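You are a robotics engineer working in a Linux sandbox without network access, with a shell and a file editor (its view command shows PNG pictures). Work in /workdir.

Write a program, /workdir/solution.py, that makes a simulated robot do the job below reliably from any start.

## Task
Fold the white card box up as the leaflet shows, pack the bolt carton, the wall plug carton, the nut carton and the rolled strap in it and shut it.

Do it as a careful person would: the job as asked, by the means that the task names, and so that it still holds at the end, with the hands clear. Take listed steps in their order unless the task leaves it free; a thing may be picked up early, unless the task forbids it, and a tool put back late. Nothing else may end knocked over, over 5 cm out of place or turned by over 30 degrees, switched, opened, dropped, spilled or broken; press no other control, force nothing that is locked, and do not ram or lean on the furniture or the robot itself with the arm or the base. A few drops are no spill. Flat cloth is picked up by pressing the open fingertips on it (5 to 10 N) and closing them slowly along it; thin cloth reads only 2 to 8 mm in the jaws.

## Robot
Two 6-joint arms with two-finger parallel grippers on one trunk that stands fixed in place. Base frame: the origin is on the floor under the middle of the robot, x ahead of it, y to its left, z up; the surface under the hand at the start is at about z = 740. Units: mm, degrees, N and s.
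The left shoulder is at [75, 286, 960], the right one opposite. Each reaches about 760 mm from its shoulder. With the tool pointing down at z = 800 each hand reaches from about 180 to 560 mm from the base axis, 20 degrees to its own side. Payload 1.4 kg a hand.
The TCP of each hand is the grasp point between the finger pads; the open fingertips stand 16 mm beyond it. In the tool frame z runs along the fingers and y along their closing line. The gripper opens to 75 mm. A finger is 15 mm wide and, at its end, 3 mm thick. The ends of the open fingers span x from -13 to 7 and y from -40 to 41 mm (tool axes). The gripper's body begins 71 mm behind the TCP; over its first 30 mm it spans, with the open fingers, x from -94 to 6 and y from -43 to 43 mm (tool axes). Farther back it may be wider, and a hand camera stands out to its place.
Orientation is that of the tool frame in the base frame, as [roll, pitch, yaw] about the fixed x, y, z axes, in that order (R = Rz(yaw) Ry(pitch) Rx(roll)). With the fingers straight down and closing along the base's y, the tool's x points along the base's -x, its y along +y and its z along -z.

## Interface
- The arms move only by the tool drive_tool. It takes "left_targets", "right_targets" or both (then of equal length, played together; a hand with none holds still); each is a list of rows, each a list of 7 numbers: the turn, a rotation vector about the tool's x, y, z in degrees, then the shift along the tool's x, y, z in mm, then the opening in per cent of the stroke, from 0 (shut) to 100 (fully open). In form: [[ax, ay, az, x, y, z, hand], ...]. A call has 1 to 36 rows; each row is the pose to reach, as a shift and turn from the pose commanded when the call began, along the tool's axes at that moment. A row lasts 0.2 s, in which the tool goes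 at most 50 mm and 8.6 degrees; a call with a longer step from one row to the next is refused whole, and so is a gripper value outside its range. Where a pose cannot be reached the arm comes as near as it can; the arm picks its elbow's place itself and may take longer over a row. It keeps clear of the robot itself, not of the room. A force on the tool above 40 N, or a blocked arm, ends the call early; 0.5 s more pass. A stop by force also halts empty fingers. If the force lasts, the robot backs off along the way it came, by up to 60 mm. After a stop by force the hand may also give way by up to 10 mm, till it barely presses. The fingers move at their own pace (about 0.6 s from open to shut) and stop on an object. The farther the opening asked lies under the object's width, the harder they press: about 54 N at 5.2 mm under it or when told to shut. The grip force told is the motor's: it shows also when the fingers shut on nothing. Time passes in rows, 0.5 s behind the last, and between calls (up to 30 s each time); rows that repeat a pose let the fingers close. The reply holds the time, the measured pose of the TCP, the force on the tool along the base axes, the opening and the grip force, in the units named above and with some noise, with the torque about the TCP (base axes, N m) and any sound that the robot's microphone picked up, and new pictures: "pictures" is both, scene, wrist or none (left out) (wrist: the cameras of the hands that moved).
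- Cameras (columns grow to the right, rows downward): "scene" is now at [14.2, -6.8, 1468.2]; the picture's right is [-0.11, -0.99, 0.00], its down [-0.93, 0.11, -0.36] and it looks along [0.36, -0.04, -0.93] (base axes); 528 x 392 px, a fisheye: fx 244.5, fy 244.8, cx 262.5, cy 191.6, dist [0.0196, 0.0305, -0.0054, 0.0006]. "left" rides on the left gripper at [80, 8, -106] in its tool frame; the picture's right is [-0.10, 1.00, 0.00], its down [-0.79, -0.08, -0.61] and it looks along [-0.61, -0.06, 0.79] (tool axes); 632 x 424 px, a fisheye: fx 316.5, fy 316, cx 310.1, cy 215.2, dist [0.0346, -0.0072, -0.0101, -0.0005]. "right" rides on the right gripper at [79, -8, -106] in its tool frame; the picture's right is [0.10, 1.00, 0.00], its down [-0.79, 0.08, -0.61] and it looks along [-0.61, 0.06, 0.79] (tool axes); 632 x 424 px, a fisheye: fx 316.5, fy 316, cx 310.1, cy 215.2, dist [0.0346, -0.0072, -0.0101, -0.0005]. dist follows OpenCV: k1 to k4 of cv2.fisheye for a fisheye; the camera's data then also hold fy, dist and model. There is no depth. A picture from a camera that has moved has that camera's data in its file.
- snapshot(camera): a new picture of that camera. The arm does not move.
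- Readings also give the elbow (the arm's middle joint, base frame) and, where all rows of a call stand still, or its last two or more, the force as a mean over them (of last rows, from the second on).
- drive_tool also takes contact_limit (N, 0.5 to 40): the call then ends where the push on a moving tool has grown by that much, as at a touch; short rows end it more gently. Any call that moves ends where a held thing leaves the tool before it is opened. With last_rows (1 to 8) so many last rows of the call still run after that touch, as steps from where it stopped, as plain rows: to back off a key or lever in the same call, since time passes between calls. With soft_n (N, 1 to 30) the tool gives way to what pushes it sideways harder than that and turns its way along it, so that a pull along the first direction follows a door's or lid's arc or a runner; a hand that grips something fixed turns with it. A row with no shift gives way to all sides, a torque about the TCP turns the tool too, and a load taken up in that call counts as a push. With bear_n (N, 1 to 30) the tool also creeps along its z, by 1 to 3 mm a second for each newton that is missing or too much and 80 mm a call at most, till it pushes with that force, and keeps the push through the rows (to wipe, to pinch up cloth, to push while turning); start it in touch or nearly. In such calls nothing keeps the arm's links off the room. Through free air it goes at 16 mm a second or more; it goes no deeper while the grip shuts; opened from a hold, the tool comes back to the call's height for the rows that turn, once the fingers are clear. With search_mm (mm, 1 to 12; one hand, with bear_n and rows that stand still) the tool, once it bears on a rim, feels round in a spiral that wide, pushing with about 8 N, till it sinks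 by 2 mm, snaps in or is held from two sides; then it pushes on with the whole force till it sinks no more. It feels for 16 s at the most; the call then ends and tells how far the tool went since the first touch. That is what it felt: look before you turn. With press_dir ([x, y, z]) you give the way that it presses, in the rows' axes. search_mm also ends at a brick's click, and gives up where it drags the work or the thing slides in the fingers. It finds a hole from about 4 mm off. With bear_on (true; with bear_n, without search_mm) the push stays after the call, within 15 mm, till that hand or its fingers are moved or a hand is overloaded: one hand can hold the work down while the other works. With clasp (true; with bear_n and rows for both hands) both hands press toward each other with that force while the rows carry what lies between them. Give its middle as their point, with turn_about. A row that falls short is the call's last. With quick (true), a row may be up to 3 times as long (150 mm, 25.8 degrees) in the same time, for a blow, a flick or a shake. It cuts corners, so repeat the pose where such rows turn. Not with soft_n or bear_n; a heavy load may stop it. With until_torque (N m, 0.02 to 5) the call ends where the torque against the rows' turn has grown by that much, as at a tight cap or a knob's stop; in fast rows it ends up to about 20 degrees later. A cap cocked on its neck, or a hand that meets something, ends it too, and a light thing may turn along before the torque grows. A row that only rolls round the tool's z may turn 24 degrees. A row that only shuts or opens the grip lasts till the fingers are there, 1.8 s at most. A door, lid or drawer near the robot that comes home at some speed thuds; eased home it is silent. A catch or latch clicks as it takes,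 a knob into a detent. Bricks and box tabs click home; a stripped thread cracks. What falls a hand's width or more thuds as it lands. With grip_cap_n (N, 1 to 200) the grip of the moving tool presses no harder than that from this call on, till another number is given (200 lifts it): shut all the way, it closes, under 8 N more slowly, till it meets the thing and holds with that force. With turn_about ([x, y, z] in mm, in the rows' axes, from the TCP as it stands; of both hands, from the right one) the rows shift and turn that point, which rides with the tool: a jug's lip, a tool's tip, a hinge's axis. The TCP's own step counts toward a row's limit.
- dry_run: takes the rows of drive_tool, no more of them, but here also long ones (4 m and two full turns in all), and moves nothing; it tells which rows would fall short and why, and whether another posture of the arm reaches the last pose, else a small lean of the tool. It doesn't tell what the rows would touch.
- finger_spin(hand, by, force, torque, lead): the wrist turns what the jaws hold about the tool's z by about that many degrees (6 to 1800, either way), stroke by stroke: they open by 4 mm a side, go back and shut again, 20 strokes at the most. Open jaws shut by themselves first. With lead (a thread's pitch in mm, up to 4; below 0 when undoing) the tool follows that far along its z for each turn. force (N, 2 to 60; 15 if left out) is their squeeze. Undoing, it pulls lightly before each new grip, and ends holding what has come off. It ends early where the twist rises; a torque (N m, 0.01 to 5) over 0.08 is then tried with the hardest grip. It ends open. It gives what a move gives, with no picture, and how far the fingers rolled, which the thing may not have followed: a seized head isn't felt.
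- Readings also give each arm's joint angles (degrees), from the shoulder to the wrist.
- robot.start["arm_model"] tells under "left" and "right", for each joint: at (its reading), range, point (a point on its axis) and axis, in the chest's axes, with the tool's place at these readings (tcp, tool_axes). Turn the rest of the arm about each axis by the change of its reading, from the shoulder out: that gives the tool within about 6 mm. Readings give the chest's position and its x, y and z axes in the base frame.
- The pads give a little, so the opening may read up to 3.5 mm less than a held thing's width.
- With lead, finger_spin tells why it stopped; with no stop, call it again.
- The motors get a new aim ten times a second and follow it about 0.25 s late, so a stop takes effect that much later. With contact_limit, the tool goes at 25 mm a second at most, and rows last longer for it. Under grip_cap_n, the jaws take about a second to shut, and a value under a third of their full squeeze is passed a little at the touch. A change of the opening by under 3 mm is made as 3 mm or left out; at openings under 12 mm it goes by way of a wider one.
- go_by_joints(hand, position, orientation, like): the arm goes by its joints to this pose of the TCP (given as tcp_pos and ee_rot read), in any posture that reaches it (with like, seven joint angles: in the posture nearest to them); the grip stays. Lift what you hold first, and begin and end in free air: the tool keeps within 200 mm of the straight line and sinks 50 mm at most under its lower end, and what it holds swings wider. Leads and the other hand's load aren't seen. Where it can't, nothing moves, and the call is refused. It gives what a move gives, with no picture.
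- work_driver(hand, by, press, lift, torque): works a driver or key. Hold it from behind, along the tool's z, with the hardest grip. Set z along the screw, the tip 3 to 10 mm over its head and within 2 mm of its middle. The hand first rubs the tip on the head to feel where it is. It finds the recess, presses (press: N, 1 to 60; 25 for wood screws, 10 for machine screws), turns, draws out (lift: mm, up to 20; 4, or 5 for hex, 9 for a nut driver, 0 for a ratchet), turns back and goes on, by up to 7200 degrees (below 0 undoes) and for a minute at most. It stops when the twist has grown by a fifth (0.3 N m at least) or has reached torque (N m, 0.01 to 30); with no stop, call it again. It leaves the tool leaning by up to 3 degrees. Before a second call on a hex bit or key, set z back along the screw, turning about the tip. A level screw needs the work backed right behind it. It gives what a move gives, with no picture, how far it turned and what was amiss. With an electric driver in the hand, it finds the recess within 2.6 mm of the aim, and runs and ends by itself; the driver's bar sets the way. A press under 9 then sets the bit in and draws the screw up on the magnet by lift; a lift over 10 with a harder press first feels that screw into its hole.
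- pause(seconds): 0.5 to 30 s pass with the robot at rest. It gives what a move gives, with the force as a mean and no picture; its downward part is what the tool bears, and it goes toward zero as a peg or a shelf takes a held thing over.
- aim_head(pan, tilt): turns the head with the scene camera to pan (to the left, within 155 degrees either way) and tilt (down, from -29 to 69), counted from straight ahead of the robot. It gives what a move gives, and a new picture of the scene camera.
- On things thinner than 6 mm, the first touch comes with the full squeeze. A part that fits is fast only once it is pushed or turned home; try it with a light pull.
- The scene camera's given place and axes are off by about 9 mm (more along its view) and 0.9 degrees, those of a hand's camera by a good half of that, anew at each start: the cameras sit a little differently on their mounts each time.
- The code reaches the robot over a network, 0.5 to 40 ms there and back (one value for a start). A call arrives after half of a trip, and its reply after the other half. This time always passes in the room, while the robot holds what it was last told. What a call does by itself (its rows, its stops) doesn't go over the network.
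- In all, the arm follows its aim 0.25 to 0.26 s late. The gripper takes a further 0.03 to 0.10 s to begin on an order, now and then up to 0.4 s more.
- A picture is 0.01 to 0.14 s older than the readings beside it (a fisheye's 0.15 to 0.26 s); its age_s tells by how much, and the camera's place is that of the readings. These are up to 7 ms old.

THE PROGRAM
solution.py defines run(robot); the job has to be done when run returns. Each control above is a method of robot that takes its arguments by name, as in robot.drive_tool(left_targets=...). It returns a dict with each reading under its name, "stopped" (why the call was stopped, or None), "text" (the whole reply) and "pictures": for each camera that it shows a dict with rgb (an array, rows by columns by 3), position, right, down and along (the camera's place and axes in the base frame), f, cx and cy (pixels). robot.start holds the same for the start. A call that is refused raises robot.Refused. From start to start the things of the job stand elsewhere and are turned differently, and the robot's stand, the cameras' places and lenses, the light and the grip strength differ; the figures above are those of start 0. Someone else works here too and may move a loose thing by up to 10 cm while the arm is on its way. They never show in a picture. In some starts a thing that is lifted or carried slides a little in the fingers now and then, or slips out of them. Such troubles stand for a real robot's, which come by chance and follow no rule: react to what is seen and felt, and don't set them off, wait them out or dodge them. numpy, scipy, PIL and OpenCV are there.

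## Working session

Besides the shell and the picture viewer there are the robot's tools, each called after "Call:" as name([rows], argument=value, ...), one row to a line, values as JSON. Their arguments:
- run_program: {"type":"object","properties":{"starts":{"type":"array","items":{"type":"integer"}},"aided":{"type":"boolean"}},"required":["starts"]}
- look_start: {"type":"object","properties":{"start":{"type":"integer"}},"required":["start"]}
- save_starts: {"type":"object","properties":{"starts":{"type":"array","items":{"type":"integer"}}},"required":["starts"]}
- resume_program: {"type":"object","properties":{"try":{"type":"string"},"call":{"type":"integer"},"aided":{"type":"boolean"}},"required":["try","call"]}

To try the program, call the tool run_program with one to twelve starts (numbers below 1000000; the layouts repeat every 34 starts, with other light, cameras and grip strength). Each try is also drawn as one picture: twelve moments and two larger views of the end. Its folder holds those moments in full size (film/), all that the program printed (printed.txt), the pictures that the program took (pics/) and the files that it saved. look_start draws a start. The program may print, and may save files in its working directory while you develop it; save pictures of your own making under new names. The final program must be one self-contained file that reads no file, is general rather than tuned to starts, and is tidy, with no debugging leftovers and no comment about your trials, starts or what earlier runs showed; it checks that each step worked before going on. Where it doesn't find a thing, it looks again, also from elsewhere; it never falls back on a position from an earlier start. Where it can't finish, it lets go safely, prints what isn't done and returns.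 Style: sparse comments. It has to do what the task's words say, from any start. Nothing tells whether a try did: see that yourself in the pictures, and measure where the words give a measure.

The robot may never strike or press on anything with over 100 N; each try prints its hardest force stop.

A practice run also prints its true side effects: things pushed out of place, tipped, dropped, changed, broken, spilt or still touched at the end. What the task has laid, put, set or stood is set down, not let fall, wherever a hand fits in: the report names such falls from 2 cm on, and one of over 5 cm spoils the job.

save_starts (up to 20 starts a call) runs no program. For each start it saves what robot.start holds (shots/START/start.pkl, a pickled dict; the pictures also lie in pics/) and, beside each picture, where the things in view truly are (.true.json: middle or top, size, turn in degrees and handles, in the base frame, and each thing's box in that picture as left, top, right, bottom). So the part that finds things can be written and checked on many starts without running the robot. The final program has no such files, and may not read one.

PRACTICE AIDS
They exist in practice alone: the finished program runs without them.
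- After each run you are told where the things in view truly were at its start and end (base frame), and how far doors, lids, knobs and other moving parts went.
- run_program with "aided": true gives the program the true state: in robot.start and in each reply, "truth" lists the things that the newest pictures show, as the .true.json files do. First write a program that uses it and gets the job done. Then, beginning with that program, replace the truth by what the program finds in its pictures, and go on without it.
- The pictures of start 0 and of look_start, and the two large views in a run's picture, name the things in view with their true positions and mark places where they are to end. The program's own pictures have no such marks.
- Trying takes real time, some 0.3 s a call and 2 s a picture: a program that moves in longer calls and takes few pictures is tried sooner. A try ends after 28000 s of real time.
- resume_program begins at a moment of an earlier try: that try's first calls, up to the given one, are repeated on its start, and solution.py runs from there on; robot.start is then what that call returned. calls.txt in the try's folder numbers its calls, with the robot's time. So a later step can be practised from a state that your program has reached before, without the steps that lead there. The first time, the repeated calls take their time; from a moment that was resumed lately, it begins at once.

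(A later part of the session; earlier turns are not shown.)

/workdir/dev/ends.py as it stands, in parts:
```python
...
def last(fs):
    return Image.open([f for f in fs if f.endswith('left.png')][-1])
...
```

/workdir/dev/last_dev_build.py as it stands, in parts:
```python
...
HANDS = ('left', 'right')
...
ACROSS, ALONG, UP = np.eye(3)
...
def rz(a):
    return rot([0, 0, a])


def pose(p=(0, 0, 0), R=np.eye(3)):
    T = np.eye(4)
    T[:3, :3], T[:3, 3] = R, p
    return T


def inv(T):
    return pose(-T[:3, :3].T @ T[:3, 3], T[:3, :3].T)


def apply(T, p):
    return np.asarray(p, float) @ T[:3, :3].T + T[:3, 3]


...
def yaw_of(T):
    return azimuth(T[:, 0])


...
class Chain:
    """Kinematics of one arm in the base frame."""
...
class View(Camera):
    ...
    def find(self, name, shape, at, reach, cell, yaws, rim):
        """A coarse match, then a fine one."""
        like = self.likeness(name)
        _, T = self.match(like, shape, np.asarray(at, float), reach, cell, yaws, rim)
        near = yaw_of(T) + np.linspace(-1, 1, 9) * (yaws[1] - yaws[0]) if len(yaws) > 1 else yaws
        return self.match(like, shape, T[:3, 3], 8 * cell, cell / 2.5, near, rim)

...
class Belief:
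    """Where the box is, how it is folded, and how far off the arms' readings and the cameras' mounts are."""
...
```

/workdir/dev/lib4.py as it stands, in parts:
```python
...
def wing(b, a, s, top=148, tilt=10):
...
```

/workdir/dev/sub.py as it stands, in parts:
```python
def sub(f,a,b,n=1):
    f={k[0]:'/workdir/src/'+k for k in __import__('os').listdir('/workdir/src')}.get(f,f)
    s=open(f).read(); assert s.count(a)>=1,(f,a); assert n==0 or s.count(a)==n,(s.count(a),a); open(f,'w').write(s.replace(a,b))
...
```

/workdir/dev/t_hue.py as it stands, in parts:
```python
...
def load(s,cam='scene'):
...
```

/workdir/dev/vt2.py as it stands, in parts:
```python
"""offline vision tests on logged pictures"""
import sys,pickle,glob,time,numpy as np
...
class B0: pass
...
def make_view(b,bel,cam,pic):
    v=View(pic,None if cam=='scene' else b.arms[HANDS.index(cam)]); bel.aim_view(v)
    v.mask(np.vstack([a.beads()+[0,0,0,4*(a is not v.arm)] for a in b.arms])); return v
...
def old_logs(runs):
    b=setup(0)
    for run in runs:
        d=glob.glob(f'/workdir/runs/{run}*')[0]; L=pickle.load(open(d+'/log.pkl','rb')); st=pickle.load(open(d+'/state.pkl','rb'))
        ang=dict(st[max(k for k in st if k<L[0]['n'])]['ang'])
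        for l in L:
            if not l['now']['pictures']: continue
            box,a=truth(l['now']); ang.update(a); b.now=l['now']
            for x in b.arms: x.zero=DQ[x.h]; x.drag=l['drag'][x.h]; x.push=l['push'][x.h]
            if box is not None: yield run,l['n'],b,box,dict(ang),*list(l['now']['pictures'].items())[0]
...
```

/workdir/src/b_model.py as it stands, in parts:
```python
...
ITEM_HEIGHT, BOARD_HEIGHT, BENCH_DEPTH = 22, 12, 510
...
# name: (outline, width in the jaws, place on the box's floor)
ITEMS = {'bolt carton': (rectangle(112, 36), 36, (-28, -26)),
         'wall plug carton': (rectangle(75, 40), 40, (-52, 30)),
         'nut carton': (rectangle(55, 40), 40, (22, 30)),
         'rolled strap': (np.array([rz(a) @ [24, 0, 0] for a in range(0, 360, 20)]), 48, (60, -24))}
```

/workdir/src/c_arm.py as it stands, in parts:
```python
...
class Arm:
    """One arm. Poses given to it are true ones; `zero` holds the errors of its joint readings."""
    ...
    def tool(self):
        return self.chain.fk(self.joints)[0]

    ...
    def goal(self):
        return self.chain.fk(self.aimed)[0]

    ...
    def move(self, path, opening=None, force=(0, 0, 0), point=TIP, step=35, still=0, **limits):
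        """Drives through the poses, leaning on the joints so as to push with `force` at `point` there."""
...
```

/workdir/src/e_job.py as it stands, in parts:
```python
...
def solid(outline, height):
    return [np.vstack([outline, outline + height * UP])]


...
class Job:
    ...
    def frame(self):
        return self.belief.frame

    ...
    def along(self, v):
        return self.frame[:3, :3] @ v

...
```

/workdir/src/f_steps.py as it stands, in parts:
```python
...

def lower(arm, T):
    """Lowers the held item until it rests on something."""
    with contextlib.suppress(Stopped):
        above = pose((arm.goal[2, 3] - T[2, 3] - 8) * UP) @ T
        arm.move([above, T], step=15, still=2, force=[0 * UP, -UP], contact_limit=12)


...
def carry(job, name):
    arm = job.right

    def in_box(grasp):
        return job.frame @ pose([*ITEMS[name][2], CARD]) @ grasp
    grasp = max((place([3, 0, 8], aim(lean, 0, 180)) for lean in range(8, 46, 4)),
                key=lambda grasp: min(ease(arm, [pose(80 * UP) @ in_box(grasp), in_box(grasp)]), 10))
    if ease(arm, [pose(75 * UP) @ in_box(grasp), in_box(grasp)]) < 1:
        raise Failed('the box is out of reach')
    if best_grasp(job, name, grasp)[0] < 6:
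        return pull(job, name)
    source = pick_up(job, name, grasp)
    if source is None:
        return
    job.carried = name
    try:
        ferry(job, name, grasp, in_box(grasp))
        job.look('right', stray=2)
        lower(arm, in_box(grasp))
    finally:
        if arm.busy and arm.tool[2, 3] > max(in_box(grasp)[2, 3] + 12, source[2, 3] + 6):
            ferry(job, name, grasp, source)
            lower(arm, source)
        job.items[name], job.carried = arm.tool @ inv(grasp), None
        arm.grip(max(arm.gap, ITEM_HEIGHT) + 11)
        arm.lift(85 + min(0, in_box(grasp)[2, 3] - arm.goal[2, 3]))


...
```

```bash
cd /workdir; sed -n '/^# Shutting/,/^def slide_in/p' src/f_steps.py
```

```text
# Shutting

def on_lid(job, back, lid, r):
    """Pose, opening and force with which one finger bears on the lid while the other backs the wall."""
    poses, R = unfold(job.frame, dict(back=back, lid=lid)), job.frame[:3, :3] @ aim(52, -90, 180)
    r = min(r, 36.5 / np.sin(np.radians(max(lid, 1))))
    push = 110 / (r + 50 * (back < 88)) * (poses['lid'][:3, 2] - 0.4 * poses['lid'][:3, 1])
    return touching(poses, 'lid', [0, 129.9 + r, 0], R, 62, [0, -31, 16]), 62, push


def lower_lid(job, arm, backer):
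    """Brings the lid most of the way down, while the other hand keeps the box from sliding."""
    v, tip = job.along(ALONG), np.array([0, -31, 16])
    stop = job.at([0, -79, 36], aim(56, 60, 150))
    job.travel(backer, pose(-20 * v) @ stop, 0)
    backer.move(stop, force=1.5 * v, step=10, still=1)
    back, lid = job.angles['back'], job.angles['lid']
    low = max(58, lid + 3)
    plan = [on_lid(job, *state) for state in np.r_[np.linspace((back, lid, 70), (90, min(lid + 10, low), 52), 14),
                                                   np.linspace((90, min(lid + 13, low), 51), (90, low, 43), 8)]]
    job.travel(arm, pose(30 * v) @ plan[0][0], plan[0][1])
    arm.play(plan[:7], point=tip)
    backer.move(stop, force=3.5 * v)
    arm.play(plan[7:], point=tip, still=2)
    backer.move([stop, pose(-45 * v) @ stop], step=15)
    job.belief.reset('back', 89, 0.5)
    job.belief.reset('lid', low + 1, 0.5)
    if apart(arm.tool, arm.goal)[0] > 16:
        raise Stopped('the lid does not come down')


def tuck_flap(job, arm, holder, push):
    """One finger bends the flap in, the other then takes the lid down until the flap is behind the front wall."""
    R, wide, narrow = aim(46, 84, 174), 48, 31
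    tip = lower_tip(R, narrow)

    def at(lid, flap, opening, push=0, down=0):
        p = apply(unfold(np.eye(4), dict(back=90, lid=lid, flap=flap))['flap'], [0, 301, 0])
        return job.at(p, R, lower_tip(R, opening)), opening, job.along(push * unit([0, 76.6, 55] - p) - down * UP)
    job.travel(arm, pose(job.along([0, -45, 10])) @ at(60, 57, wide)[0], wide)
    job.look(arm.h, 'scene', stray=3, loose={'back': 2, 'lid': 5, 'flap': 3})
    lid, flap = job.angles['lid'], job.angles['flap']
    plan = [at(lid, flap + more, wide, force) for more, force in ((0, 0), (6, 3), (16, 4))]
    plan += [at(lid, angle, wide, push) for angle in np.linspace(flap + 28, 98, 3)]
    plan += [at(max(lid, angle), 112, opening, push) for angle, opening in ((61, wide), (62, 40), (63, narrow))]
    plan += [at(max(lid, angle), 112, narrow, push, down) for angle, down in ((68, 1), (74, 2), (80, 3))]
    arm.move(plan[0][0] @ pose([0, 0, -20]))
    arm.play(plan, point=tip, still=2)
    lag = (arm.goal - arm.tool)[:3, 3]
    caught = max(lag @ job.along(ALONG), -lag[2]) > 6
    if not caught:
        holder.move(pose(-13 * UP) @ holder.goal, force=holder.push - 2 * UP, point=holder.point, still=1)
    arm.move([arm.goal, arm.goal @ pose([0, 0, -75])], point=tip, step=12, still=2)
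    if caught:
        raise Stopped('the flap is caught')
    job.belief.reset('back', 87, 2)
    inside, outside = {'lid': (77, 88), 'flap': (90, 92)}, {'lid': (66, 86), 'flap': (30, 55)}
    job.look(arm.h, 'scene', stray=3, unknown=[inside, outside])


def press_lid(job, arm, holder, push):
    """Presses the tucked lid home, and tells by the fingertips' height whether it went all the way."""
    R = job.frame[:3, :3] @ aim(36, 70, 160)
    path = [touching(unfold(job.frame, dict(back=90, lid=lid)), 'lid', [0, 240, 0], R) for lid in (56, 72, 83, 88, 88)]
    if holder.busy:
        arm.move(pose((path[0][2, 3] - arm.goal[2, 3]) * UP) @ arm.goal, 0)
    else:
        job.park(holder)
        job.travel(arm, path[0], 0)
    arm.move(path, force=np.outer([0, 0, 2, 2.5, push], job.along([0, -0.5, -1])), step=14, still=3)
    home = apply(inv(job.frame) @ arm.tool, TIP)[2] < 60
    if holder.busy:
        holder.move([holder.goal, holder.goal @ pose([0, 0, -60])], point=holder.point)
    arm.lift(90)
    return home


def shut(job):
    left, right = job.arms
    down = {'back': (88, 88), 'lid': (77, 92), 'flap': (87, 87)}
    sprung = {'back': (32, 62), 'lid': (24, 60), 'flap': (15, 59)}
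    pressed = False

    def is_tucked():
        return job.angles['flap'] > 72 and job.angles['back'] + job.angles['lid'] > 158

    def close(attempt):
        nonlocal pressed
        pressed = False
        if not is_tucked():
            seize(job)
            steer(job, right, *clear_of_board(job, [PANELS['floor'][3]], max(410, job.edge + 65), 170, 4))
            let_go(job, right)
            job.look('right', 'scene', stray=3, loose={'back': 3, 'lid': 3, 'flap': 3})
            lower_lid(job, left, right)
            tuck_flap(job, right, left, 6 + attempt)
        pressed = is_tucked() and press_lid(job, right, left, 3 + attempt)

    def is_shut():
        if left.busy:
            job.back_off(left)
        job.park(right)
        job.look('scene', stray=3, unknown=[down, sprung])
        if is_tucked():
            # Seen from behind, a lid that is ajar stands out against the bench.
            job.travel(left, job.at([0, 70, 150], aim(10, -90, 130)), STROKE)
            job.look('left', stray=3, unknown=down)
        else:
            job.travel(left, job.at([-140, 70, 160], aim(18, 0, 180)), STROKE)
            job.look('left', 'scene', stray=3, unknown=[down, sprung])
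            job.park(left)
        return pressed and is_tucked() and job.angles['back'] + job.angles['lid'] > 176
    if job.angles['back'] < 45 or not is_shut():
        job.insist('the lid is not shut', right, close, is_shut)


def slide_in(job):
```

```bash
cd /workdir; python3 dev/pv.py 115_start316 356 360r 372r 374r 398r 409r; cat > /tmp/q.py <<'E'
exec(open('/workdir/dev/vt2.py').read())
import glob
# true places of the items in the box at the start of shut
for d in sorted(glob.glob('/workdir/runs/1[01][04589]_*')):
    try: M=pickle.load(open(d+'/state.pkl','rb')); st=M['shut'][1]
    except Exception as e: continue
    box,things=st[5],st[6]
    if box is None: continue
    F=pose([box[0],box[1],740],rz(box[2])); out=[]
    for n in ITEMS:
        t=things[n]; T=inv(F)@pose(t['centre'],rz(t['yaw'])); o=apply(T,ITEMS[n][0])
        out.append('%s %4.0f %4.0f [%3.0f]'%(n[:4],T[0,3]-ITEMS[n][2][0],T[1,3]-ITEMS[n][2][1],np.abs(o[:,0]).max()))
    print(d[14:].ljust(18),' | '.join(out))
E
python3 /tmp/q.py | cut -c1-200; sed -n 1,58p src/b_model.py
```

```text
108_start300       bolt    2   -1 [ 82] | wall   -1   -0 [ 91] | nut    -2   -1 [ 48] | roll    1    1 [ 84]
108_start301       bolt   -7   -1 [ 91] | wall   -7    0 [ 97] | nut    -6   -2 [ 44] | roll   -9   -1 [ 75]
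108_start302       bolt   -1   -1 [ 85] | wall   -1   -1 [ 91] | nut    -1   -3 [ 49] | roll   -3   -2 [ 81]
108_start303       bolt    0   -1 [ 84] | wall   -3   -1 [ 92] | nut    -4   -1 [ 46] | roll    2   -5 [ 86]
108_start304       bolt   -2   -3 [ 86] | wall   -3   -4 [ 93] | nut    -5   -3 [ 45] | roll    1   -3 [ 84]
108_start305       bolt   -2   -0 [ 86] | wall   -5   -1 [ 95] | nut    -3   -3 [ 46] | roll   -3    1 [ 81]
108_start306       bolt   -6   -2 [ 90] | wall    1   -3 [ 88] | nut    -5   -2 [ 45] | roll   -4   -2 [ 80]
108_start307       bolt   -5   -2 [ 89] | wall    0   -5 [ 90] | nut    10   -2 [ 60] | roll    2    3 [ 86]
108_start308       bolt   -9   -3 [ 93] | wall   -0   -2 [ 90] | nut     6   -2 [ 56] | roll   -1    2 [ 83]
108_start309       bolt   -4    0 [ 88] | wall   -4   -1 [ 93] | nut    -6    1 [ 44] | roll   -0   -1 [ 84]
108_start310       bolt   -4    0 [ 88] | wall   -2   -3 [ 91] | nut    -2   -4 [ 48] | roll   -4   -2 [ 80]
108_start311       bolt   -6    0 [ 91] | wall   -2    0 [ 91] | nut    -4    1 [ 46] | roll    1    0 [ 85]
109_start312       bolt   -5   -2 [ 89] | wall   -4    0 [ 93] | nut    -1   -2 [ 49] | roll    5    0 [ 89]
109_start313       bolt   -6   -1 [ 90] | wall   -4    1 [ 93] | nut    -4   -4 [ 46] | roll    2   -1 [ 85]
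109_start314       bolt   -5    1 [ 89] | wall   -2    1 [ 92] | nut    -3    1 [ 48] | roll    1    1 [ 85]
109_start315       bolt   -3   -1 [ 87] | wall   -1   -0 [ 90] | nut    -2    1 [ 47] | roll    1   -3 [ 85]
109_start316       bolt  -10    1 [ 94] | wall   -4    1 [ 93] | nut    -6   -2 [ 44] | roll   -1   -2 [ 83]
109_start317       bolt   -5   -0 [ 89] | wall   -4    0 [ 94] | nut    -2    0 [ 47] | roll   -0    0 [ 84]
109_start318       bolt   -1    0 [ 85] | wall   -2    1 [ 92] | nut     2   -1 [ 52] | roll    1    0 [ 85]
109_start319       bolt   -0   -4 [ 84] | wall    0   -2 [ 89] | nut    -0   -1 [ 50] | roll    4   -3 [ 88]
109_start320       bolt    1   -2 [ 83] | wall   -1   -2 [ 90] | nut     2   -0 [ 51] | roll    1   -2 [ 85]
109_start321       bolt   -6   -2 [ 90] | wall   -4   -3 [ 93] | nut     4   -4 [ 53] | roll    2   -3 [ 86]
109_start322       bolt   -8    2 [ 92] | wall   -2   -3 [ 91] | nut    -2   -1 [ 49] | roll    4   -2 [ 88]
109_start341       bolt   -6   -1 [ 90] | wall    3   -3 [ 86] | nut     7   -3 [ 56] | roll   -4    2 [ 80]
110_start323       bolt   -6   -1 [ 90] | wall   -3   -3 [ 92] | nut    -2   -1 [ 48] | roll    2   -1 [ 85]
110_start324       bolt   -1   -1 [ 85] | wall   -3    0 [ 93] | nut    -2   -0 [ 48] | roll    1    0 [ 85]
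110_start325       bolt   -3   -1 [ 87] | wall   -3   -2 [ 93] | nut    -1   -4 [ 49] | roll    3   -1 [ 87]
110_start326       bolt   -5   -0 [ 90] | wall   -1   -1 [ 91] | nut    -3   -3 [ 47] | roll    3    0 [ 87]
110_start327       bolt    1   -4 [ 83] | wall   -1   -0 [ 91] | nut     1   -2 [ 51] | roll    3   -4 [ 86]
110_start328       bolt    1   -2 [ 84] | wall    0   -1 [ 90] | nut    -2   -1 [ 49] | roll   -2    1 [ 81]
110_start329       bolt   -5   -0 [ 89] | wall   -4    0 [ 94] | nut    -4   -1 [ 45] | roll    3    0 [ 87]
110_start330       bolt   -4    0 [ 88] | wall   -4   -1 [ 94] | nut    -1   -1 [ 48] | roll   -3   -2 [ 81]
110_start331       bolt   -0   -2 [ 85] | wall   -4   -0 [ 94] | nut    -4   -1 [ 46] | roll    7   -0 [ 91]
110_start332       bolt   -7   -3 [ 91] | wall   -5   -1 [ 95] | nut    -4   -1 [ 46] | roll    5    0 [ 89]
110_start333       bolt   -3   -1 [ 87] | wall   -1   -3 [ 91] | nut     3   -2 [ 53] | roll    8   -2 [ 92]
110_start356       bolt   -7   -0 [ 91] | wall   -5   -2 [ 94] | nut    -6   -2 [ 43] | roll    9   -2 [ 93]
114_start386585    bolt   -2   -0 [ 87] | wall   -2   -3 [ 92] | nut     3   -2 [ 52] | roll    4   -2 [ 87]
114_start514       bolt   -0   -2 [ 84] | wall   -2   -0 [ 92] | nut    -5   -2 [ 45] | roll   -6   -2 [ 78]
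114_start517       bolt   -3    1 [ 87] | wall    1   -1 [ 88] | nut     0   -2 [ 50] | roll    6    0 [ 90]
114_start519       bolt   -4   -1 [ 89] | wall   -0    1 [ 90] | nut     5    2 [ 55] | roll    6   -4 [ 90]
114_start520       bolt   -9    2 [ 93] | wall    1   -0 [ 89] | nut    -4    0 [ 45] | roll   -6    1 [ 78]
114_start527       bolt   -7   -1 [ 91] | wall    0   -2 [ 90] | nut    -1   -0 [ 48] | roll   -4    1 [ 80]
114_start534       bolt   -5   -1 [ 89] | wall   -2   -2 [ 92] | nut    -0   -3 [ 50] | roll   -4    2 [ 80]
114_start542       bolt   -4   -0 [ 88] | wall   -5   -2 [ 94] | nut    -7   -0 [ 44] | roll    5   -2 [ 89]
114_start928412    bolt   -1   -2 [ 86] | wall   -0    1 [ 90] | nut    -2    1 [ 48] | roll    0   -1 [ 84]
115_start302       bolt   -1   -2 [ 85] | wall   -4    0 [ 94] | nut    -2   -3 [ 48] | roll   -4   -2 [ 80]
115_start305       bolt   -3   -1 [ 87] | wall   -2   -0 [ 92] | nut    -1   -2 [ 49] | roll   -1    3 [ 83]
115_start316       bolt   -9   -2 [ 93] | wall   -9   -0 [ 99] | nut    -9   -1 [ 41] | roll   -3   -0 [ 81]
115_start320       bolt    1   -4 [ 84] | wall    0   -2 [ 90] | nut     2   -1 [ 53] | roll    1   -1 [ 85]
115_start332       bolt   -9    0 [ 93] | wall   -5    1 [ 95] | nut    -6   -1 [ 44] | roll    5    1 [ 89]
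115_start540       bolt   -7    2 [ 91] | wall   -2   -0 [ 92] | nut    -8    1 [ 42] | roll  -11   -1 [ 73]
115_start574       bolt    1   -2 [ 83] | wall    1   -1 [ 89] | nut    -0   -1 [ 50] | roll   -3   -2 [ 81]
115_start608       bolt   -3    1 [ 87] | wall   -2    0 [ 91] | nut    -2   -3 [ 48] | roll   -2   -1 [ 82]


# The blank, in its own frame: origin under the middle of the floor, x across, y toward the lid.
CARD = 3.0


def mirrored(half):
    return half + [(-x, y) for x, y in half[::-1]]


def make_panels():
    """name: (parent, point on the crease, crease axis, outline)"""
    p = {'floor': (None, (0, 0), (1, 0), mirrored([(101.5, -76.5), (101.5, 76.5)])),
         'wall': ('floor', (0, -76.6), (-1, 0), mirrored([(98, -129.6), (98, -76.6)])),
         'top': ('wall', (0, -129.6), (-1, 0), mirrored([(98, -136.3), (98, -129.6)])),
         'inner': ('top', (0, -136.3), (-1, 0), mirrored([(40, -187.5), (41, -190), (73, -190), (74, -187.5),
                                                          (96, -187.5), (98, -136.3)])),
         'back': ('floor', (0, 76.6), (1, 0), mirrored([(98, 76.6), (98, 129.9)])),
         'lid': ('back', (0, 129.9), (1, 0), mirrored([(97, 129.9), (97, 273)])),
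         'flap': ('lid', (0, 273), (1, 0), mirrored([(93, 273), (81, 318)]))}
    for s, end in ((-1, 'near'), (1, 'far')):
        def shape(points, t=1):
            points = [(s * x, t * y) for x, y in points]
            return points[::s * t]
        p[end + ' side'] = ('floor', (s * 101.5, 0), (0, -s),
                            shape([(101.5, -74), (154.5, -74), (154.5, 74), (101.5, 74)]))
        for t, which in ((-1, 'front'), (1, 'back')):
            p[f'{end} {which} ear'] = (end + ' side', (0, t * 73.2), (t, 0),
                                       shape([(104, 73.2), (153, 73.2), (153, 113), (143, 132), (104, 132)], t))
        p[end + ' wing'] = ('lid', (s * 97, 0), (0, -s),
                            shape([(97, 135), (110, 139), (122, 150), (133, 166), (142, 186), (142, 249), (97, 266)]))
    return {k: (parent, np.r_[at, CARD / 2], np.r_[axis, 0.0], np.array(outline, float))
            for k, (parent, at, axis, outline) in p.items()}


PANELS = make_panels()


def unfold(frame, angles):
    """Pose of each panel: it takes points of the flat blank to where they now are."""
    poses = {}
    for name, (parent, at, axis, _) in PANELS.items():
        poses[name] = frame if parent is None else poses[parent] @ turn(at, axis, angles.get(name, 0))
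    return poses


def outline_distance(outline, p):
    """Distance of plane points from a polygon, negative inside."""
    a, d = outline, np.roll(outline, -1, 0) - outline
    w = p[:, None] - a
    t = np.clip((w * d).sum(2) / (d * d).sum(1), 0, 1)
    gap = np.linalg.norm(w - t[..., None] * d, axis=2).min(1)
    spans = (w[..., 1] >= 0) != (w[..., 1] >= d[:, 1])
    beyond = (w[..., 0] * d[:, 1] - w[..., 1] * d[:, 0]) * d[:, 1] < 0
    return np.where((spans & beyond).sum(1) % 2, -gap, gap)


def beads(capsules):
```

View /workdir/pics/m.png

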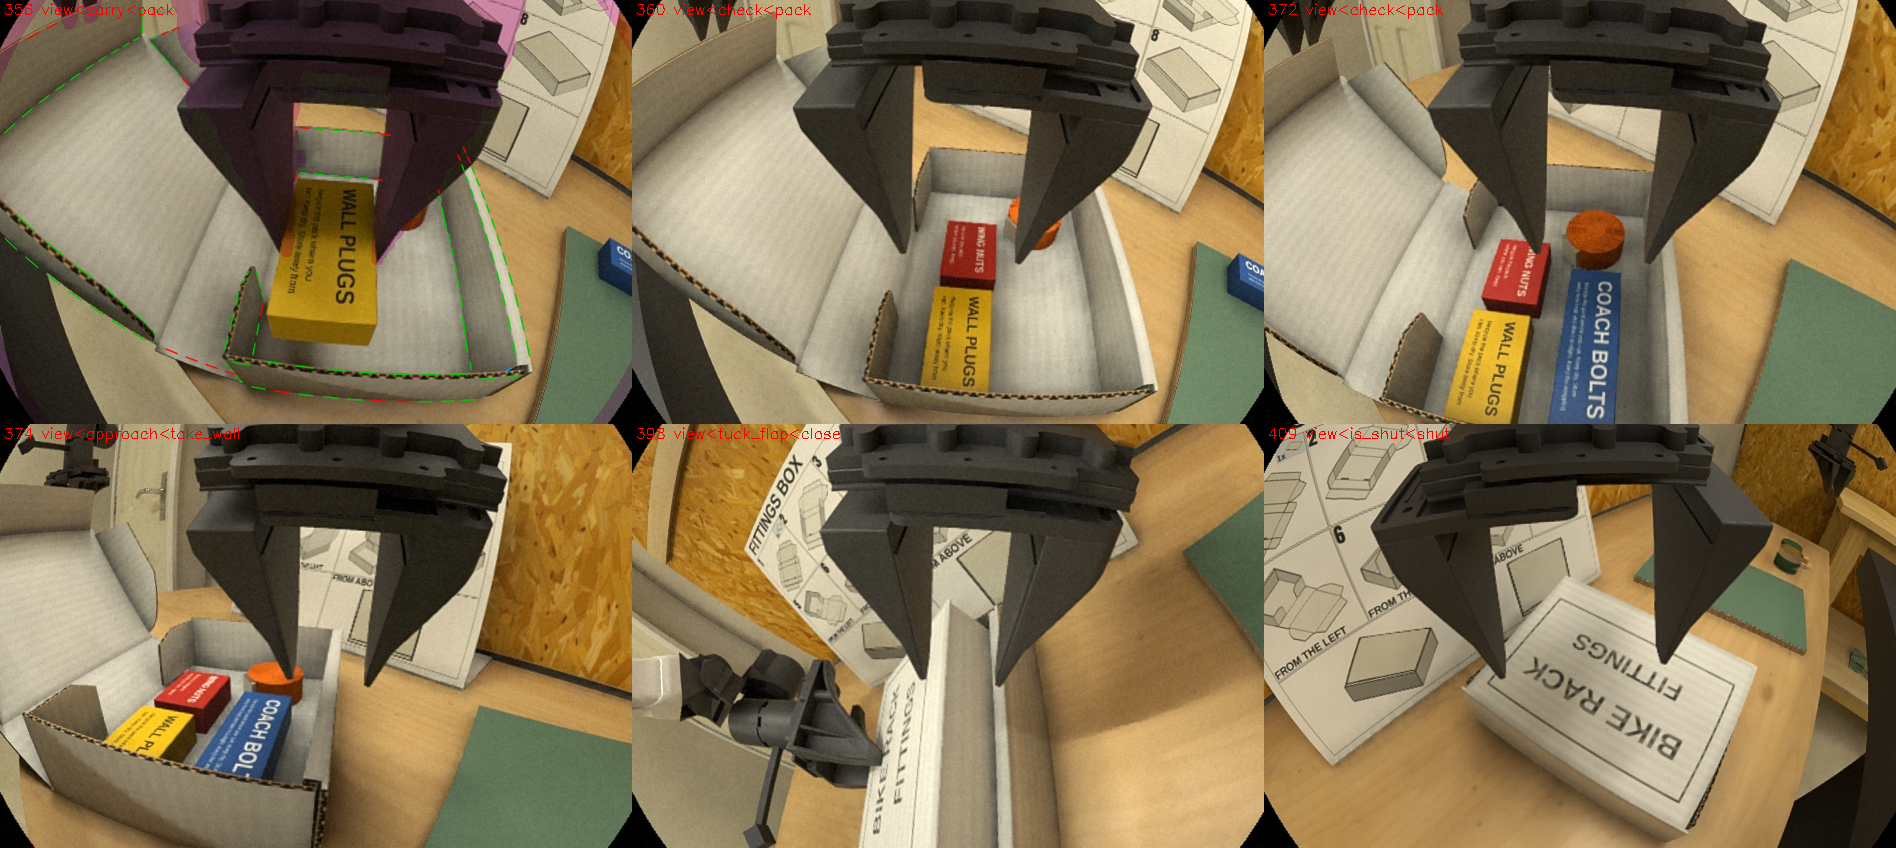

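```bash
cd /workdir; cat dev/vt2.py | cut -c1-260; cat > dev/t_held.py <<'E'
exec(open('/workdir/dev/vt2.py').read())
import glob,sys
from multiprocessing import Pool
def one(d):
    out=[]
    try: M=pickle.load(open(d+'/state.pkl','rb')); st=M['shut'][1]; L,K=pickle.load(open(d+'/log.pkl','rb'))
    except Exception as e: return out
    box,things=st[5],st[6]
    if box is None: return out
    F=pose([box[0],box[1],740],rz(box[2])); last={}
    for k in K:
        if k['at'].startswith('carry<pack'): last[k['after'][0]['carried']]=k
    for name,k in last.items():
        l=next(l for l in L if l['n']==k['n0']+1); cam,pic=list(l['now']['pictures'].items())[0]
        s,x,P,arms=k['after'][:4]; b=B0(); b.now=s['now']; b.arms=[Arm(b,h) for h in HANDS]
        for u,w in zip(b.arms,arms): u.__dict__.update(w)
        bel=Belief(); bel.x,bel.P=x,P
        v=make_view(b,bel,cam,pic); v.white=s['white']['right']
        s0,x0,P0,arms0=k['state'][:4]; b0=B0(); b0.now=s0['now']; a0=Arm(b0,'right'); a0.__dict__.update(arms0[1])
        grasp=inv(s0['items'][name])@a0.goal
        T=b.arms[1].tool@inv(grasp)
        outline=ITEMS[name][0]; yaws=yaw_of(T)+np.array([-4,0,4]) if len(outline)==4 else [0]
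        sc,S=v.find(name,solid(outline,ITEM_HEIGHT),T[:3,3],20,2,yaws,9)
        e=(S[:3,3]-T[:3,3])@bel.frame[:3,:3]
        t=things[name]; tr=apply(inv(F),t['centre'])[:2]-ITEMS[name][2]
        tk=k['after'][6].get(name); bk=k['after'][5]; Fk=pose([bk[0],bk[1],740],rz(bk[2]))
        rel=apply(inv(bel.frame),S[:3,3])-(apply(inv(Fk),tk['centre'])-11*UP)
        out.append((d[14:],name,sc,e[0],e[1],tr[0],tr[1],*rel))
    return out
R=sum(Pool(6).map(one,sorted(glob.glob('/workdir/runs/1[01][04589]_*'))),[])
pickle.dump(R,open('/tmp/held.pkl','wb'))
for n in ITEMS:
    A=np.array([r[2:] for r in R if r[1]==n])
    print(n,len(A),'score',np.percentile(A[:,0],[0,10,50]).round(2))
    print('  seen u %.1f+-%.1f  true u %.1f+-%.1f  left %.1f+-%.1f'%(A[:,1].mean(),A[:,1].std(),A[:,3].mean(),A[:,3].std(),(A[:,3]-A[:,1]).mean(),(A[:,3]-A[:,1]).std()), 'range',np.percentile(A[:,3]-A[:,1],[0,100]).round(1))
    print('  seen v %.1f+-%.1f  true v %.1f+-%.1f  left %.1f+-%.1f'%(A[:,2].mean(),A[:,2].std(),A[:,4].mean(),A[:,4].std(),(A[:,4]-A[:,2]).mean(),(A[:,4]-A[:,2]).std()))
    print('  error of the sighting', A[:,5:].mean(0).round(1),A[:,5:].std(0).round(1))
E
python3 dev/t_held.py 2>&1 | tail -20
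```

```text
"""offline vision tests on logged pictures"""
import sys,pickle,glob,time,numpy as np
exec(''.join(open(f).read() for f in sorted(glob.glob('/workdir/src/[a-e]_*.py'))))
np.set_printoptions(suppress=True,linewidth=190,precision=1)
SHORT = {'left side': 'near side', 'right side': 'far side', 'left front ear': 'near front ear', 'right front ear': 'far front ear', 'left back ear': 'near back ear', 'right back ear': 'far back ear', 'front wall': 'wall', 'wall top': 'top', 'inner wall': 'inn
DQ = {'left': np.array([-0.06, -0.1, 0.12, 0.46, 0.74, -0.88]), 'right': np.array([0.3, -0.02, -0.09, -0.62, 1.02, -1.68])}
MT = {'left':[1.11,-3.25,1.05,-0.1,-0.15,-0.2],'right':[-0.53,2.75,2.17,-0.38,-0.44,-0.51]}
class B0: pass
def setup(start=0):
    b=B0(); b.now=pickle.load(open(f'/workdir/shots/{start}/start.pkl','rb')); b.arms=[Arm(b,h) for h in HANDS]; return b
def truth(now):
    ang={SHORT[t['name'][15:]]:t['now'] for t in now.get('truth',[]) if 'now' in t and t['name'][15:] in SHORT}
    box=[t for t in now.get('truth',[]) if t['name']=='white card box']
    if not box: return None,ang
    t=box[0]; F=pose(t['centre'],rz(t['yaw'])@rx(t['tilt']))@pose([0,0,-1.5]); G=F@inv(turn(PIVOT,ACROSS,t['tilt']))
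    return np.array([*G[:2,3],t['yaw'],t['tilt']]),ang
def make_view(b,bel,cam,pic):
    v=View(pic,None if cam=='scene' else b.arms[HANDS.index(cam)]); bel.aim_view(v)
    v.mask(np.vstack([a.beads()+[0,0,0,4*(a is not v.arm)] for a in b.arms])); return v
def draw(v,bel,K=1.0,text=''):
    bel.aim_view(v)
    im=v.rgb[...,::-1].copy(); im[v.hidden>0]=im[v.hidden>0]*[1,0.7,1]; off=np.zeros(2)
    if not v.arm:
        off=np.clip(v.project(bel.frame[:3,3])-[105,70],0,[317,250]).astype(int); im=im[off[1]:off[1]+141,off[0]:off[0]+210]; K*=3
    im=cv2.resize(im,None,fx=K,fy=K,interpolation=cv2.INTER_AREA if K<1 else cv2.INTER_CUBIC)
    i,p,uv,t,n,sure=v.edges(bel.frame,bel.angles); s,st=v.contrast(uv,t,n,sure,1.5)
    for a,d,su,g in zip(uv-off,t,sure,np.nan_to_num(st).max(1)):
        col=((0,200,0) if su else (255,160,0)) if g>0.077 else ((0,0,255) if su else (0,160,255))
        cv2.line(im,tuple(np.int32(((a-d*.6+.5)*K-.5)*16)),tuple(np.int32(((a+d*.6+.5)*K-.5)*16)),col,1,cv2.LINE_AA,4)
    im=np.ascontiguousarray(im[::-1,::-1]) if v.arm else im
    cv2.putText(im,text,(3,14),0,0.5,(0,0,255),1); return im
def montage(ims,w=3):
    H,W=max(i.shape[0] for i in ims),max(i.shape[1] for i in ims)
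    ims=[np.pad(i,((0,H-i.shape[0]),(0,W-i.shape[1]),(0,0))) for i in ims]; w=min(w,len(ims))
    while len(ims)%w: ims.append(ims[0]*0)
    cv2.imwrite('/workdir/pics/m.png',np.vstack([np.hstack(ims[i:i+w]) for i in range(0,len(ims),w)]))
def old_logs(runs):
    b=setup(0)
    for run in runs:
        d=glob.glob(f'/workdir/runs/{run}*')[0]; L=pickle.load(open(d+'/log.pkl','rb')); st=pickle.load(open(d+'/state.pkl','rb'))
        ang=dict(st[max(k for k in st if k<L[0]['n'])]['ang'])
        for l in L:
            if not l['now']['pictures']: continue
            box,a=truth(l['now']); ang.update(a); b.now=l['now']
            for x in b.arms: x.zero=DQ[x.h]; x.drag=l['drag'][x.h]; x.push=l['push'][x.h]
            if box is not None: yield run,l['n'],b,box,dict(ang),*list(l['now']['pictures'].items())[0]
def known(box,ang,sb=(0.5,0.5,0.4),sa=0.7):
    bel=Belief(); bel.reset('box',box[:3],sb); bel.reset('bench',740,0.1); bel.reset('tilt',box[3],0.05+(box[3]>2))
    for h in HANDS: bel.reset(h+' zero',DQ[h],0.05); bel.reset(h+' mount',MT[h],[.3,.3,.3,.05,.05,.05])
    for k,x in ang.items(): bel.reset(k,x,sa)
    return bel
bolt carton 53 score [0.5 0.6 0.6]
  seen u -0.7+-3.4  true u -3.8+-3.1  left -3.2+-2.6 range [-7.2  4.5]
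  seen v 0.2+-0.5  true v -0.9+-1.4  left -1.1+-1.3
  error of the sighting [-0.6  0.   0.3] [2.9 0.6 2.1]
wall plug carton 53 score [0.7 0.7 0.7]
  seen u -0.4+-2.4  true u -2.2+-2.3  left -1.8+-2.2 range [-10.2   2.1]
  seen v -0.6+-1.2  true v -1.1+-1.4  left -0.4+-1.6
  error of the sighting [-1.2 -0.8  0. ] [2.3 1.1 1.7]
nut carton 53 score [0.6 0.7 0.7]
  seen u -0.0+-3.5  true u -1.7+-3.7  left -1.6+-4.0 range [-8.9 11.7]
  seen v -0.5+-1.1  true v -1.4+-1.4  left -0.9+-1.8
  error of the sighting [-2.6 -1.   0.2] [3.6 1.  1.9]
rolled strap 53 score [0.5 0.5 0.7]
  seen u 2.1+-3.7  true u 0.4+-4.1  left -1.7+-5.3 range [-21.5  12.8]
  seen v 0.0+-1.7  true v -0.8+-1.7  left -0.8+-1.9
  error of the sighting [-0.5 -0.3 -0.6] [4.2 1.6 1.6]
```

```bash
cd /workdir; sed -n 24,40p runs/115_start302/notes.txt | cut -c1-200; sed -n 28,37p runs/115_start540/notes.txt | cut -c1-200; grep -h -B2 -A1 "out of reach" runs/115_start320/notes.txt runs/115_start574/notes.txt | cut -c1-220; cat > /tmp/q.py <<'E'
exec(open('/workdir/dev/vt2.py').read())
for d in ('115_start302','115_start540','115_start574'):
    L,K=pickle.load(open(f'/workdir/runs/{d}/log.pkl','rb'))
    print(d,'edge',K[-1]['after'][0]['edge'])
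    for l in L:
        if 78<=l['n']<=90 and l['name']=='drive_tool':
            r=l['now']
            print(l['n'],l['at'],np.round(l['tool']['left'][:3,3]),np.round(l['want']['left'][:3,3]),r.get('left_wrist_force'),r.get('right_wrist_force'),r.get('left_joint angles'))
E
python3 /tmp/q.py | cut -c1-220
```

```text
[73] calibrate<prepare r q 65 0.92 [379 232   0   0] err [ 4.2 -5.  -0.7  0. ]
[75] prepare s q 26 0.82 [379 232   0   0] err [ 4.2 -5.3 -0.7  0. ]
[76] take_stock<prepare spot bolt carton scene [ 483. -207.  754.] ('err', array([-5. , -4.1,  1.5]), -1, 'tilt', 0)
[76] take_stock<prepare spot wall plug carton scene [ 411. -216.  754.] ('err', array([-2.1, -3.5,  1.5]), -1, 'tilt', 0)
[76] take_stock<prepare spot nut carton scene [ 349. -155.  754.] ('err', array([-0.4, -2.6,  1.5]), -3, 'tilt', 0)
[76] take_stock<prepare spot rolled strap scene [ 276. -219.  754.] ('err', array([-1.2, -1. ,  1.5]), -82, 'tilt', 0)
[76] == fold_sides clock 123.7
[79] approach<hold<fold_sides r q 26 0.93 [379 230   0   0] err [ 4.4 -7.  -0.9  0. ]
[83] approach<catch<lift_side l q 25 0.76 [380 230   0   0] err [ 5.1 -6.6 -1.   0. ]
[84]   !! catch<lift_side<fold_sides stopped in row 4 (left hand): the force on the tool passed its limit at 40 N (the readings are from after the stop); the commanded pose is now the mea
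[88] check<fold_sides l q 32 0.86 [380 231   0   0] err [ 5.  -6.  -0.9  0. ]
[92] approach<hold<fold_sides r q 24 0.95 [380 232   0   0] err [ 4.8 -4.8 -0.7  0. ]
[97] approach<catch<lift_side l q 25 0.77 [379 232   0   0] err [ 4.5 -6.1 -0.9  0. ]
[101] check<fold_sides l q 28 0.87 [380 233   0   0] err [ 3.7 -5.5 -1.   0. ] ns=25(24)
[104] approach<hold<fold_sides r q 23 0.88 [379 233   0   0] err [ 2.8 -4.5 -0.9  0. ]
[112] check<fold_sides l q 40 0.77 [381 234   0   0] err [ 4.7 -5.4 -1.   0. ] ns=80(80)
[116] approach<hold<drag l q 30 0.84 [381 233   0   0] err [ 5.  -5.8 -1.   0. ]
[66] == fold_sides clock 109.8
[69] approach<hold<drag l q 31 0.89 [379 225   1   0] err [ 5.2 -7.2 -0.3  0. ]
[76] check<drag_blank<fold_sides ls q 65 0.89 [384 242   1   0] err [ 4.7 -7.6 -1.3  0. ]
[79] approach<hold<fold_sides r q 26 0.99 [384 241   0   0] err [ 5.2 -9.1 -1.5  0. ]
[83] approach<catch<lift_side l q 27 0.86 [385 242   0   0] err [ 5.7 -9.3 -1.8  0. ]
[84]   !! catch<lift_side<fold_sides stopped in row 4 (left hand): the force on the tool passed its limit at 40 N (the readings are from after the stop); the commanded pose is now the mea
[88] check<fold_sides l q 32 0.83 [384 243   0   0] err [ 6.1 -9.3 -1.7  0. ]
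[92] approach<hold<fold_sides r q 26 0.98 [384 244   1   0] err [ 6.1 -7.9 -1.4  0. ]
[97] approach<catch<lift_side l q 24 0.77 [384 244   0   0] err [ 6.3 -8.9 -1.7  0. ]
[101] check<fold_sides l q 29 0.86 [384 245   0   0] err [ 5.2 -8.8 -0.8  0. ] ns=27(26)
[184]   !! roll_front<roll<fold_front stopped in row 7 (right hand): the held thing left the tool; the commanded pose is now the measured one
[192] approach<lock_tabs<roll l q 18 0.66 [403 253  -1   0] err [-0.4 -1.9 -0.5 -1. ] wall=90(90) top=74(71) inner=105(109) ns=87(88) fs=88(88)
[198]   !! grip<lock_tabs<roll right hand out of reach, approached as far as the arm can: row 1 (row 1: the arm can't take that pose from this posture; short by 0.0 mm and 3.0 degre
[201]   !! grip<lock_tabs<roll right hand out of reach, approached as far as the arm can: row 1 (row 1: the arm can't take that pose from this posture; short by 0.0 mm and 3.0 degre
[201]   !! grip<lock_tabs<roll heard: click, click
--
[220] started<fold_front rs q 42 0.57 [359 248   1   0] err [ 3.8 -5.  -1.4  0. ] wall=10(9) top=49(50)
[222] approach<hold<pin_floor l q 49 0.77 [359 247   1   0] err [ 4.2 -6.3 -1.4  0. ]
[227]   !! roll_front<roll<fold_front right hand out of reach, approached as far as the arm can: row 30 (row 30: the arm would meet the robot's body; short by 4.0 mm and 6.0 degrees)
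[233] approach<lock_tabs<roll l q 18 0.60 [362 246   1   0] err [ 6.1 -6.1 -1.2 -1. ] wall=90(90) top=74(71) inner=105(109) ns=78(88)* fs=92(88)
[236]   !! grip<lock_tabs<roll right hand out of reach, approached as far as the arm can: row 1 (row 1: the arm can't take that pose from this posture; short by 0.0 mm and 3.0 degre
[239]   !! grip<lock_tabs<roll right hand out of reach, approached as far as the arm can: row 1 (row 1: the arm can't take that pose from this posture; short by 0.0 mm and 5.0 degre
[241]   !! lock_tabs<roll<fold_front heard: click, click
115_start302 edge 208.0
78 travel<approach<hold [250. 231. 858.] [249. 231. 858.] [1.4, -0.8, -0.2] [-1.1, -1.6, 1.7] [30.2, -4.2, 0.0, 137.8, 47.9, 89.6, -65.8]
80 hold<fold_sides [249. 231. 857.] [249. 230. 858.] [0.4, -0.7, -0.9] [5.5, -5.2, 24.8] [30.2, -4.2, 0.0, 137.9, 47.9, 89.6, -65.8]
82 travel<approach<catch [250. 232. 776.] [253. 230. 778.] [-0.2, 0.0, 1.1] [5.9, -5.0, 24.6] [32.2, 8.2, 0.0, 150.9, 18.3, 93.0, -64.1]
84 catch<lift_side<fold_sides [247. 235. 759.] [254. 230. 757.] [-0.1, -1.6, 5.7] [0.1, -2.7, 7.2] [31.9, 12.9, 0.0, 151.8, 13.6, 93.1, -64.0]
85 catch<lift_side<fold_sides [248. 234. 759.] [254. 230. 757.] [0.6, 0.1, 0.7] [2.5, -6.4, 28.8] [31.9, 12.9, 0.0, 151.7, 13.7, 93.1, -64.0]
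86 back_off<fold_sides [248. 235. 759.] [248. 235. 759.] [0.1, -0.2, 1.8] [3.8, -6.0, 27.6] [31.9, 12.9, 0.0, 151.7, 13.7, 93.1, -64.0]
87 back_off<fold_sides [249. 234. 801.] [246. 235. 799.] [0.0, 0.5, -0.7] [4.2, -6.9, 28.3] [32.2, 1.7, 0.0, 149.1, 26.6, 93.1, -63.8]
89 lift<hold<fold_sides [249. 234. 801.] [247. 234. 799.] [0.4, 0.1, -0.6] [0.2, -0.9, -1.6] [32.2, 1.7, 0.0, 149.1, 26.8, 93.1, -63.8]
90 travel<approach<hold [249. 234. 801.] [247. 234. 799.] [0.7, -1.7, -0.6] [-1.9, -1.9, 1.5] [32.2, 1.7, 0.0, 149.1, 26.8, 93.1, -63.8]
115_start540 edge 205.0
78 travel<approach<hold [252. 240. 857.] [254. 241. 857.] [0.7, -0.2, -0.9] [-2.5, -1.7, 1.6] [27.7, -4.5, 0.0, 138.4, 47.8, 89.8, -68.1]
80 hold<fold_sides [252. 240. 857.] [254. 240. 858.] [1.4, -0.3, -0.5] [5.3, -5.2, 26.6] [27.7, -4.5, 0.0, 138.4, 47.8, 89.8, -68.1]
82 travel<approach<catch [256. 241. 776.] [258. 240. 778.] [0.5, 0.4, 1.4] [5.3, -5.7, 25.9] [29.4, 8.4, 0.0, 150.8, 18.2, 93.1, -66.5]
84 catch<lift_side<fold_sides [253. 245. 759.] [259. 241. 758.] [-1.1, -1.0, 4.5] [0.9, -2.9, 6.5] [28.3, 12.9, 0.0, 151.7, 13.7, 93.1, -67.0]
85 catch<lift_side<fold_sides [253. 245. 759.] [259. 241. 758.] [-0.8, -1.5, 0.5] [4.7, -13.9, 32.5] [28.3, 12.9, 0.0, 151.7, 13.7, 93.1, -67.0]
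86 back_off<fold_sides [254. 246. 759.] [254. 246. 759.] [0.3, 0.5, 0.7] [4.8, -10.9, 31.3] [28.3, 12.9, 0.0, 151.7, 13.7, 93.1, -67.0]
87 back_off<fold_sides [254. 245. 802.] [252. 245. 799.] [0.4, 0.3, -2.4] [4.1, -11.9, 30.8] [28.4, 1.4, 0.0, 149.1, 26.9, 93.1, -66.8]
89 lift<hold<fold_sides [256. 245. 802.] [254. 244. 799.] [0.2, 0.6, -1.8] [1.5, 1.1, -1.8] [28.4, 1.4, 0.0, 149.1, 27.2, 93.1, -66.8]
90 travel<approach<hold [256. 245. 803.] [254. 244. 799.] [1.0, 0.3, -1.6] [-0.4, -0.7, 1.2] [28.4, 1.3, 0.0, 149.1, 27.2, 93.1, -66.8]
115_start574 edge 199.0
78 travel<approach<hold [376. 228. 775.] [378. 229. 776.] [-0.7, 0.0, 0.5] [-1.7, 1.8, -0.6] [11.5, 35.6, 0.0, 107.5, 39.0, 89.9, -0.2]
80 hold<drag<drag_blank [375. 231. 758.] [378. 230. 759.] [-0.5, 0.6, 19.1] [-1.6, 1.3, -0.5] [10.9, 38.5, 0.0, 108.0, 36.2, 89.9, -0.2]
82 drag<drag_blank<fold_sides [381. 245. 758.] [386. 245. 759.] [-3.0, -4.6, 13.7] [-1.0, 0.9, -0.1] [8.4, 39.4, 0.0, 106.3, 37.2, 90.3, -4.1]
83 drag<drag_blank<fold_sides [383. 246. 758.] [386. 245. 759.] [-0.8, 0.0, 14.2] [-0.7, 0.9, 0.2] [8.5, 39.6, 0.0, 105.9, 37.6, 90.0, -4.1]
84 lift<drag<drag_blank [389. 245. 851.] [386. 245. 849.] [-1.0, -0.7, -1.7] [-1.7, 1.1, -0.3] [8.5, 28.0, 0.0, 99.2, 54.2, 89.9, -4.3]
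87 travel<fold_sides [252. 237. 856.] [253. 238. 856.] [2.5, -1.7, -0.2] [-0.6, -0.1, 0.1] [28.4, -4.0, 0.0, 137.8, 47.9, 89.8, -66.8]
88 travel<approach<hold [252. 237. 856.] [253. 238. 856.] [0.8, -1.1, 0.0] [-1.7, -2.5, 0.9] [28.4, -4.0, 0.0, 137.9, 47.9, 89.8, -66.8]
90 hold<fold_sides [252. 237. 856.] [253. 237. 856.] [1.9, 0.4, 0.0] [4.6, -3.1, 25.0] [28.4, -4.0, 0.0, 137.9, 47.9, 89.8, -66.8]
```

```bash
cd /workdir; cat > /tmp/q.py <<'E'
exec(open('/workdir/dev/vt2.py').read())
import glob
rows=[]
for d in sorted(glob.glob('/workdir/runs/1[01][04589]_*')):
    try: L,K=pickle.load(open(d+'/log.pkl','rb'))
    except Exception as e: continue
    if not K: continue
    ch=Chain(K[0]['after'][0]['now'],'left')
    c=[l for l in L if l['at'].startswith('catch<lift_side') and l['name']=='drive_tool']
    if not c: continue
    l=c[0]; q=np.array(l['now']['left_joint angles'])[ch.k]
    rows.append((q[2],d[14:],l['frame'][:2,3].round(),K[-1]['after'][0]['edge'],str(l['now'].get('stopped'))[:30],len(c)))
print(ch.lo,ch.hi)
for r in sorted(rows,key=lambda r:-r[0])[:22]: print(*r)
E
python3 /tmp/q.py | cut -c1-220
```

```text
[-148.  -88.    2.  -88.    2. -118.] [173. 118. 175.  88. 178. 118.]
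155.1 108_start307 [389. 281.] 310.0 None 2
155.1 109_start341 [389. 287.] 310.0 None 2
154.0 115_start305 [386. 250.] 301.0 None 2
153.8 109_start321 [385. 248.] 259.0 None 2
153.5 108_start305 [388. 247.] 304.0 None 2
152.7 109_start313 [385. 237.] 259.0 None 2
152.7 110_start328 [387. 248.] 253.0 None 2
152.6 109_start312 [387. 251.] 310.0 None 2
152.6 114_start517 [387. 247.] 256.0 None 2
152.1 115_start608 [380. 236.] 208.0 None 2
151.9 114_start386585 [387. 243.] 307.0 None 3
151.8 115_start302 [380. 230.] 208.0 stopped in row 4 (left hand):  4
151.7 108_start302 [384. 240.] 205.0 None 2
151.7 109_start314 [386. 234.] 295.0 None 2
151.7 115_start540 [385. 242.] 205.0 stopped in row 4 (left hand):  4
151.6 108_start311 [386. 245.] 310.0 None 2
151.6 110_start325 [391. 244.] 301.0 None 2
151.6 114_start520 [381. 243.] 208.0 None 2
151.5 114_start540 [385. 241.] 205.0 None 2
151.5 115_start574 [383. 239.] 199.0 None 2
151.4 110_start327 [385. 246.] 208.0 None 3
151.3 110_start323 [381. 233.] 247.0 None 3
```

```bash
cd /workdir; python3 - <<'E'
exec(open('dev/sub.py').read())
sub('src/f_steps.py', '''def lower(arm, T):
    """Lowers the held item until it rests on something."""
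    with contextlib.suppress(Stopped):
        above = pose((arm.goal[2, 3] - T[2, 3] - 8) * UP) @ T
        arm.move([above, T], step=15, still=2, force=[0 * UP, -UP], contact_limit=12)
''', '''def lower(arm, T, aside=0):
    """Lowers the held item until it rests on something; the last of the way it comes in from aside."""
    height = arm.goal[2, 3] - T[2, 3]
    for shifts in ([aside + (height - 8) * UP, aside + 6 * UP], [5 * UP, 0 * UP]):
        with contextlib.suppress(Stopped):
            arm.move([pose(shift) @ T for shift in shifts], step=15, still=2, force=[0 * UP, -UP], contact_limit=12)
        if not arm.busy or arm.tool[2, 3] > T[2, 3] + 12:
            return
''')
sub('src/f_steps.py', '''        lower(arm, in_box(grasp))
''', '''        # Sliding in from the side wall leaves room there for the lid's wing.
        lower(arm, in_box(grasp), job.along(9 * np.sign(ITEMS[name][2][0]) * ACROSS))
''')
sub('src/b_model.py', "(-28, -26)", "(-22, -26)")
sub('src/b_model.py', "(-52, 30)", "(-42, 30)")
sub('src/b_model.py', "(22, 30)", "(24, 30)")
sub('src/b_model.py', "(60, -24)", "(57, -24)")
E
cp /tmp/q.py /tmp/q_old.py; cat > dev/t_place.py <<'E'
exec(open('/workdir/dev/vt2.py').read())
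import glob,sys
for d in sorted(glob.glob(f'/workdir/runs/{sys.argv[1]}_*')):
    try: M=pickle.load(open(d+'/state.pkl','rb')); st=M['shut'][1]
    except Exception as e: continue
    box,things=st[5],st[6]
    if box is None: continue
    F=pose([box[0],box[1],740],rz(box[2])); out=[]
    for n in ITEMS:
        t=things[n]; T=inv(F)@pose(t['centre'],rz(t['yaw'])); o=apply(T,ITEMS[n][0])
        out.append('%s %4.0f %4.0f z%.0f [%3.0f]'%(n[:4],T[0,3]-ITEMS[n][2][0],T[1,3]-ITEMS[n][2][1],T[2,3],np.abs(o[:,0]).max()))
    print(d[14:].ljust(18),' | '.join(out))
E
sh dev/mk.sh; python3 dev/fake.py 30 33 10 14 1 2>&1 | grep layout | cut -c1-200
```

```text
layout 30 210.0: all steps done
layout 33 310.0: all steps done
layout 10 210.0: all steps done
layout 14 260.0: all steps done
layout 1 310.0: all steps done
```

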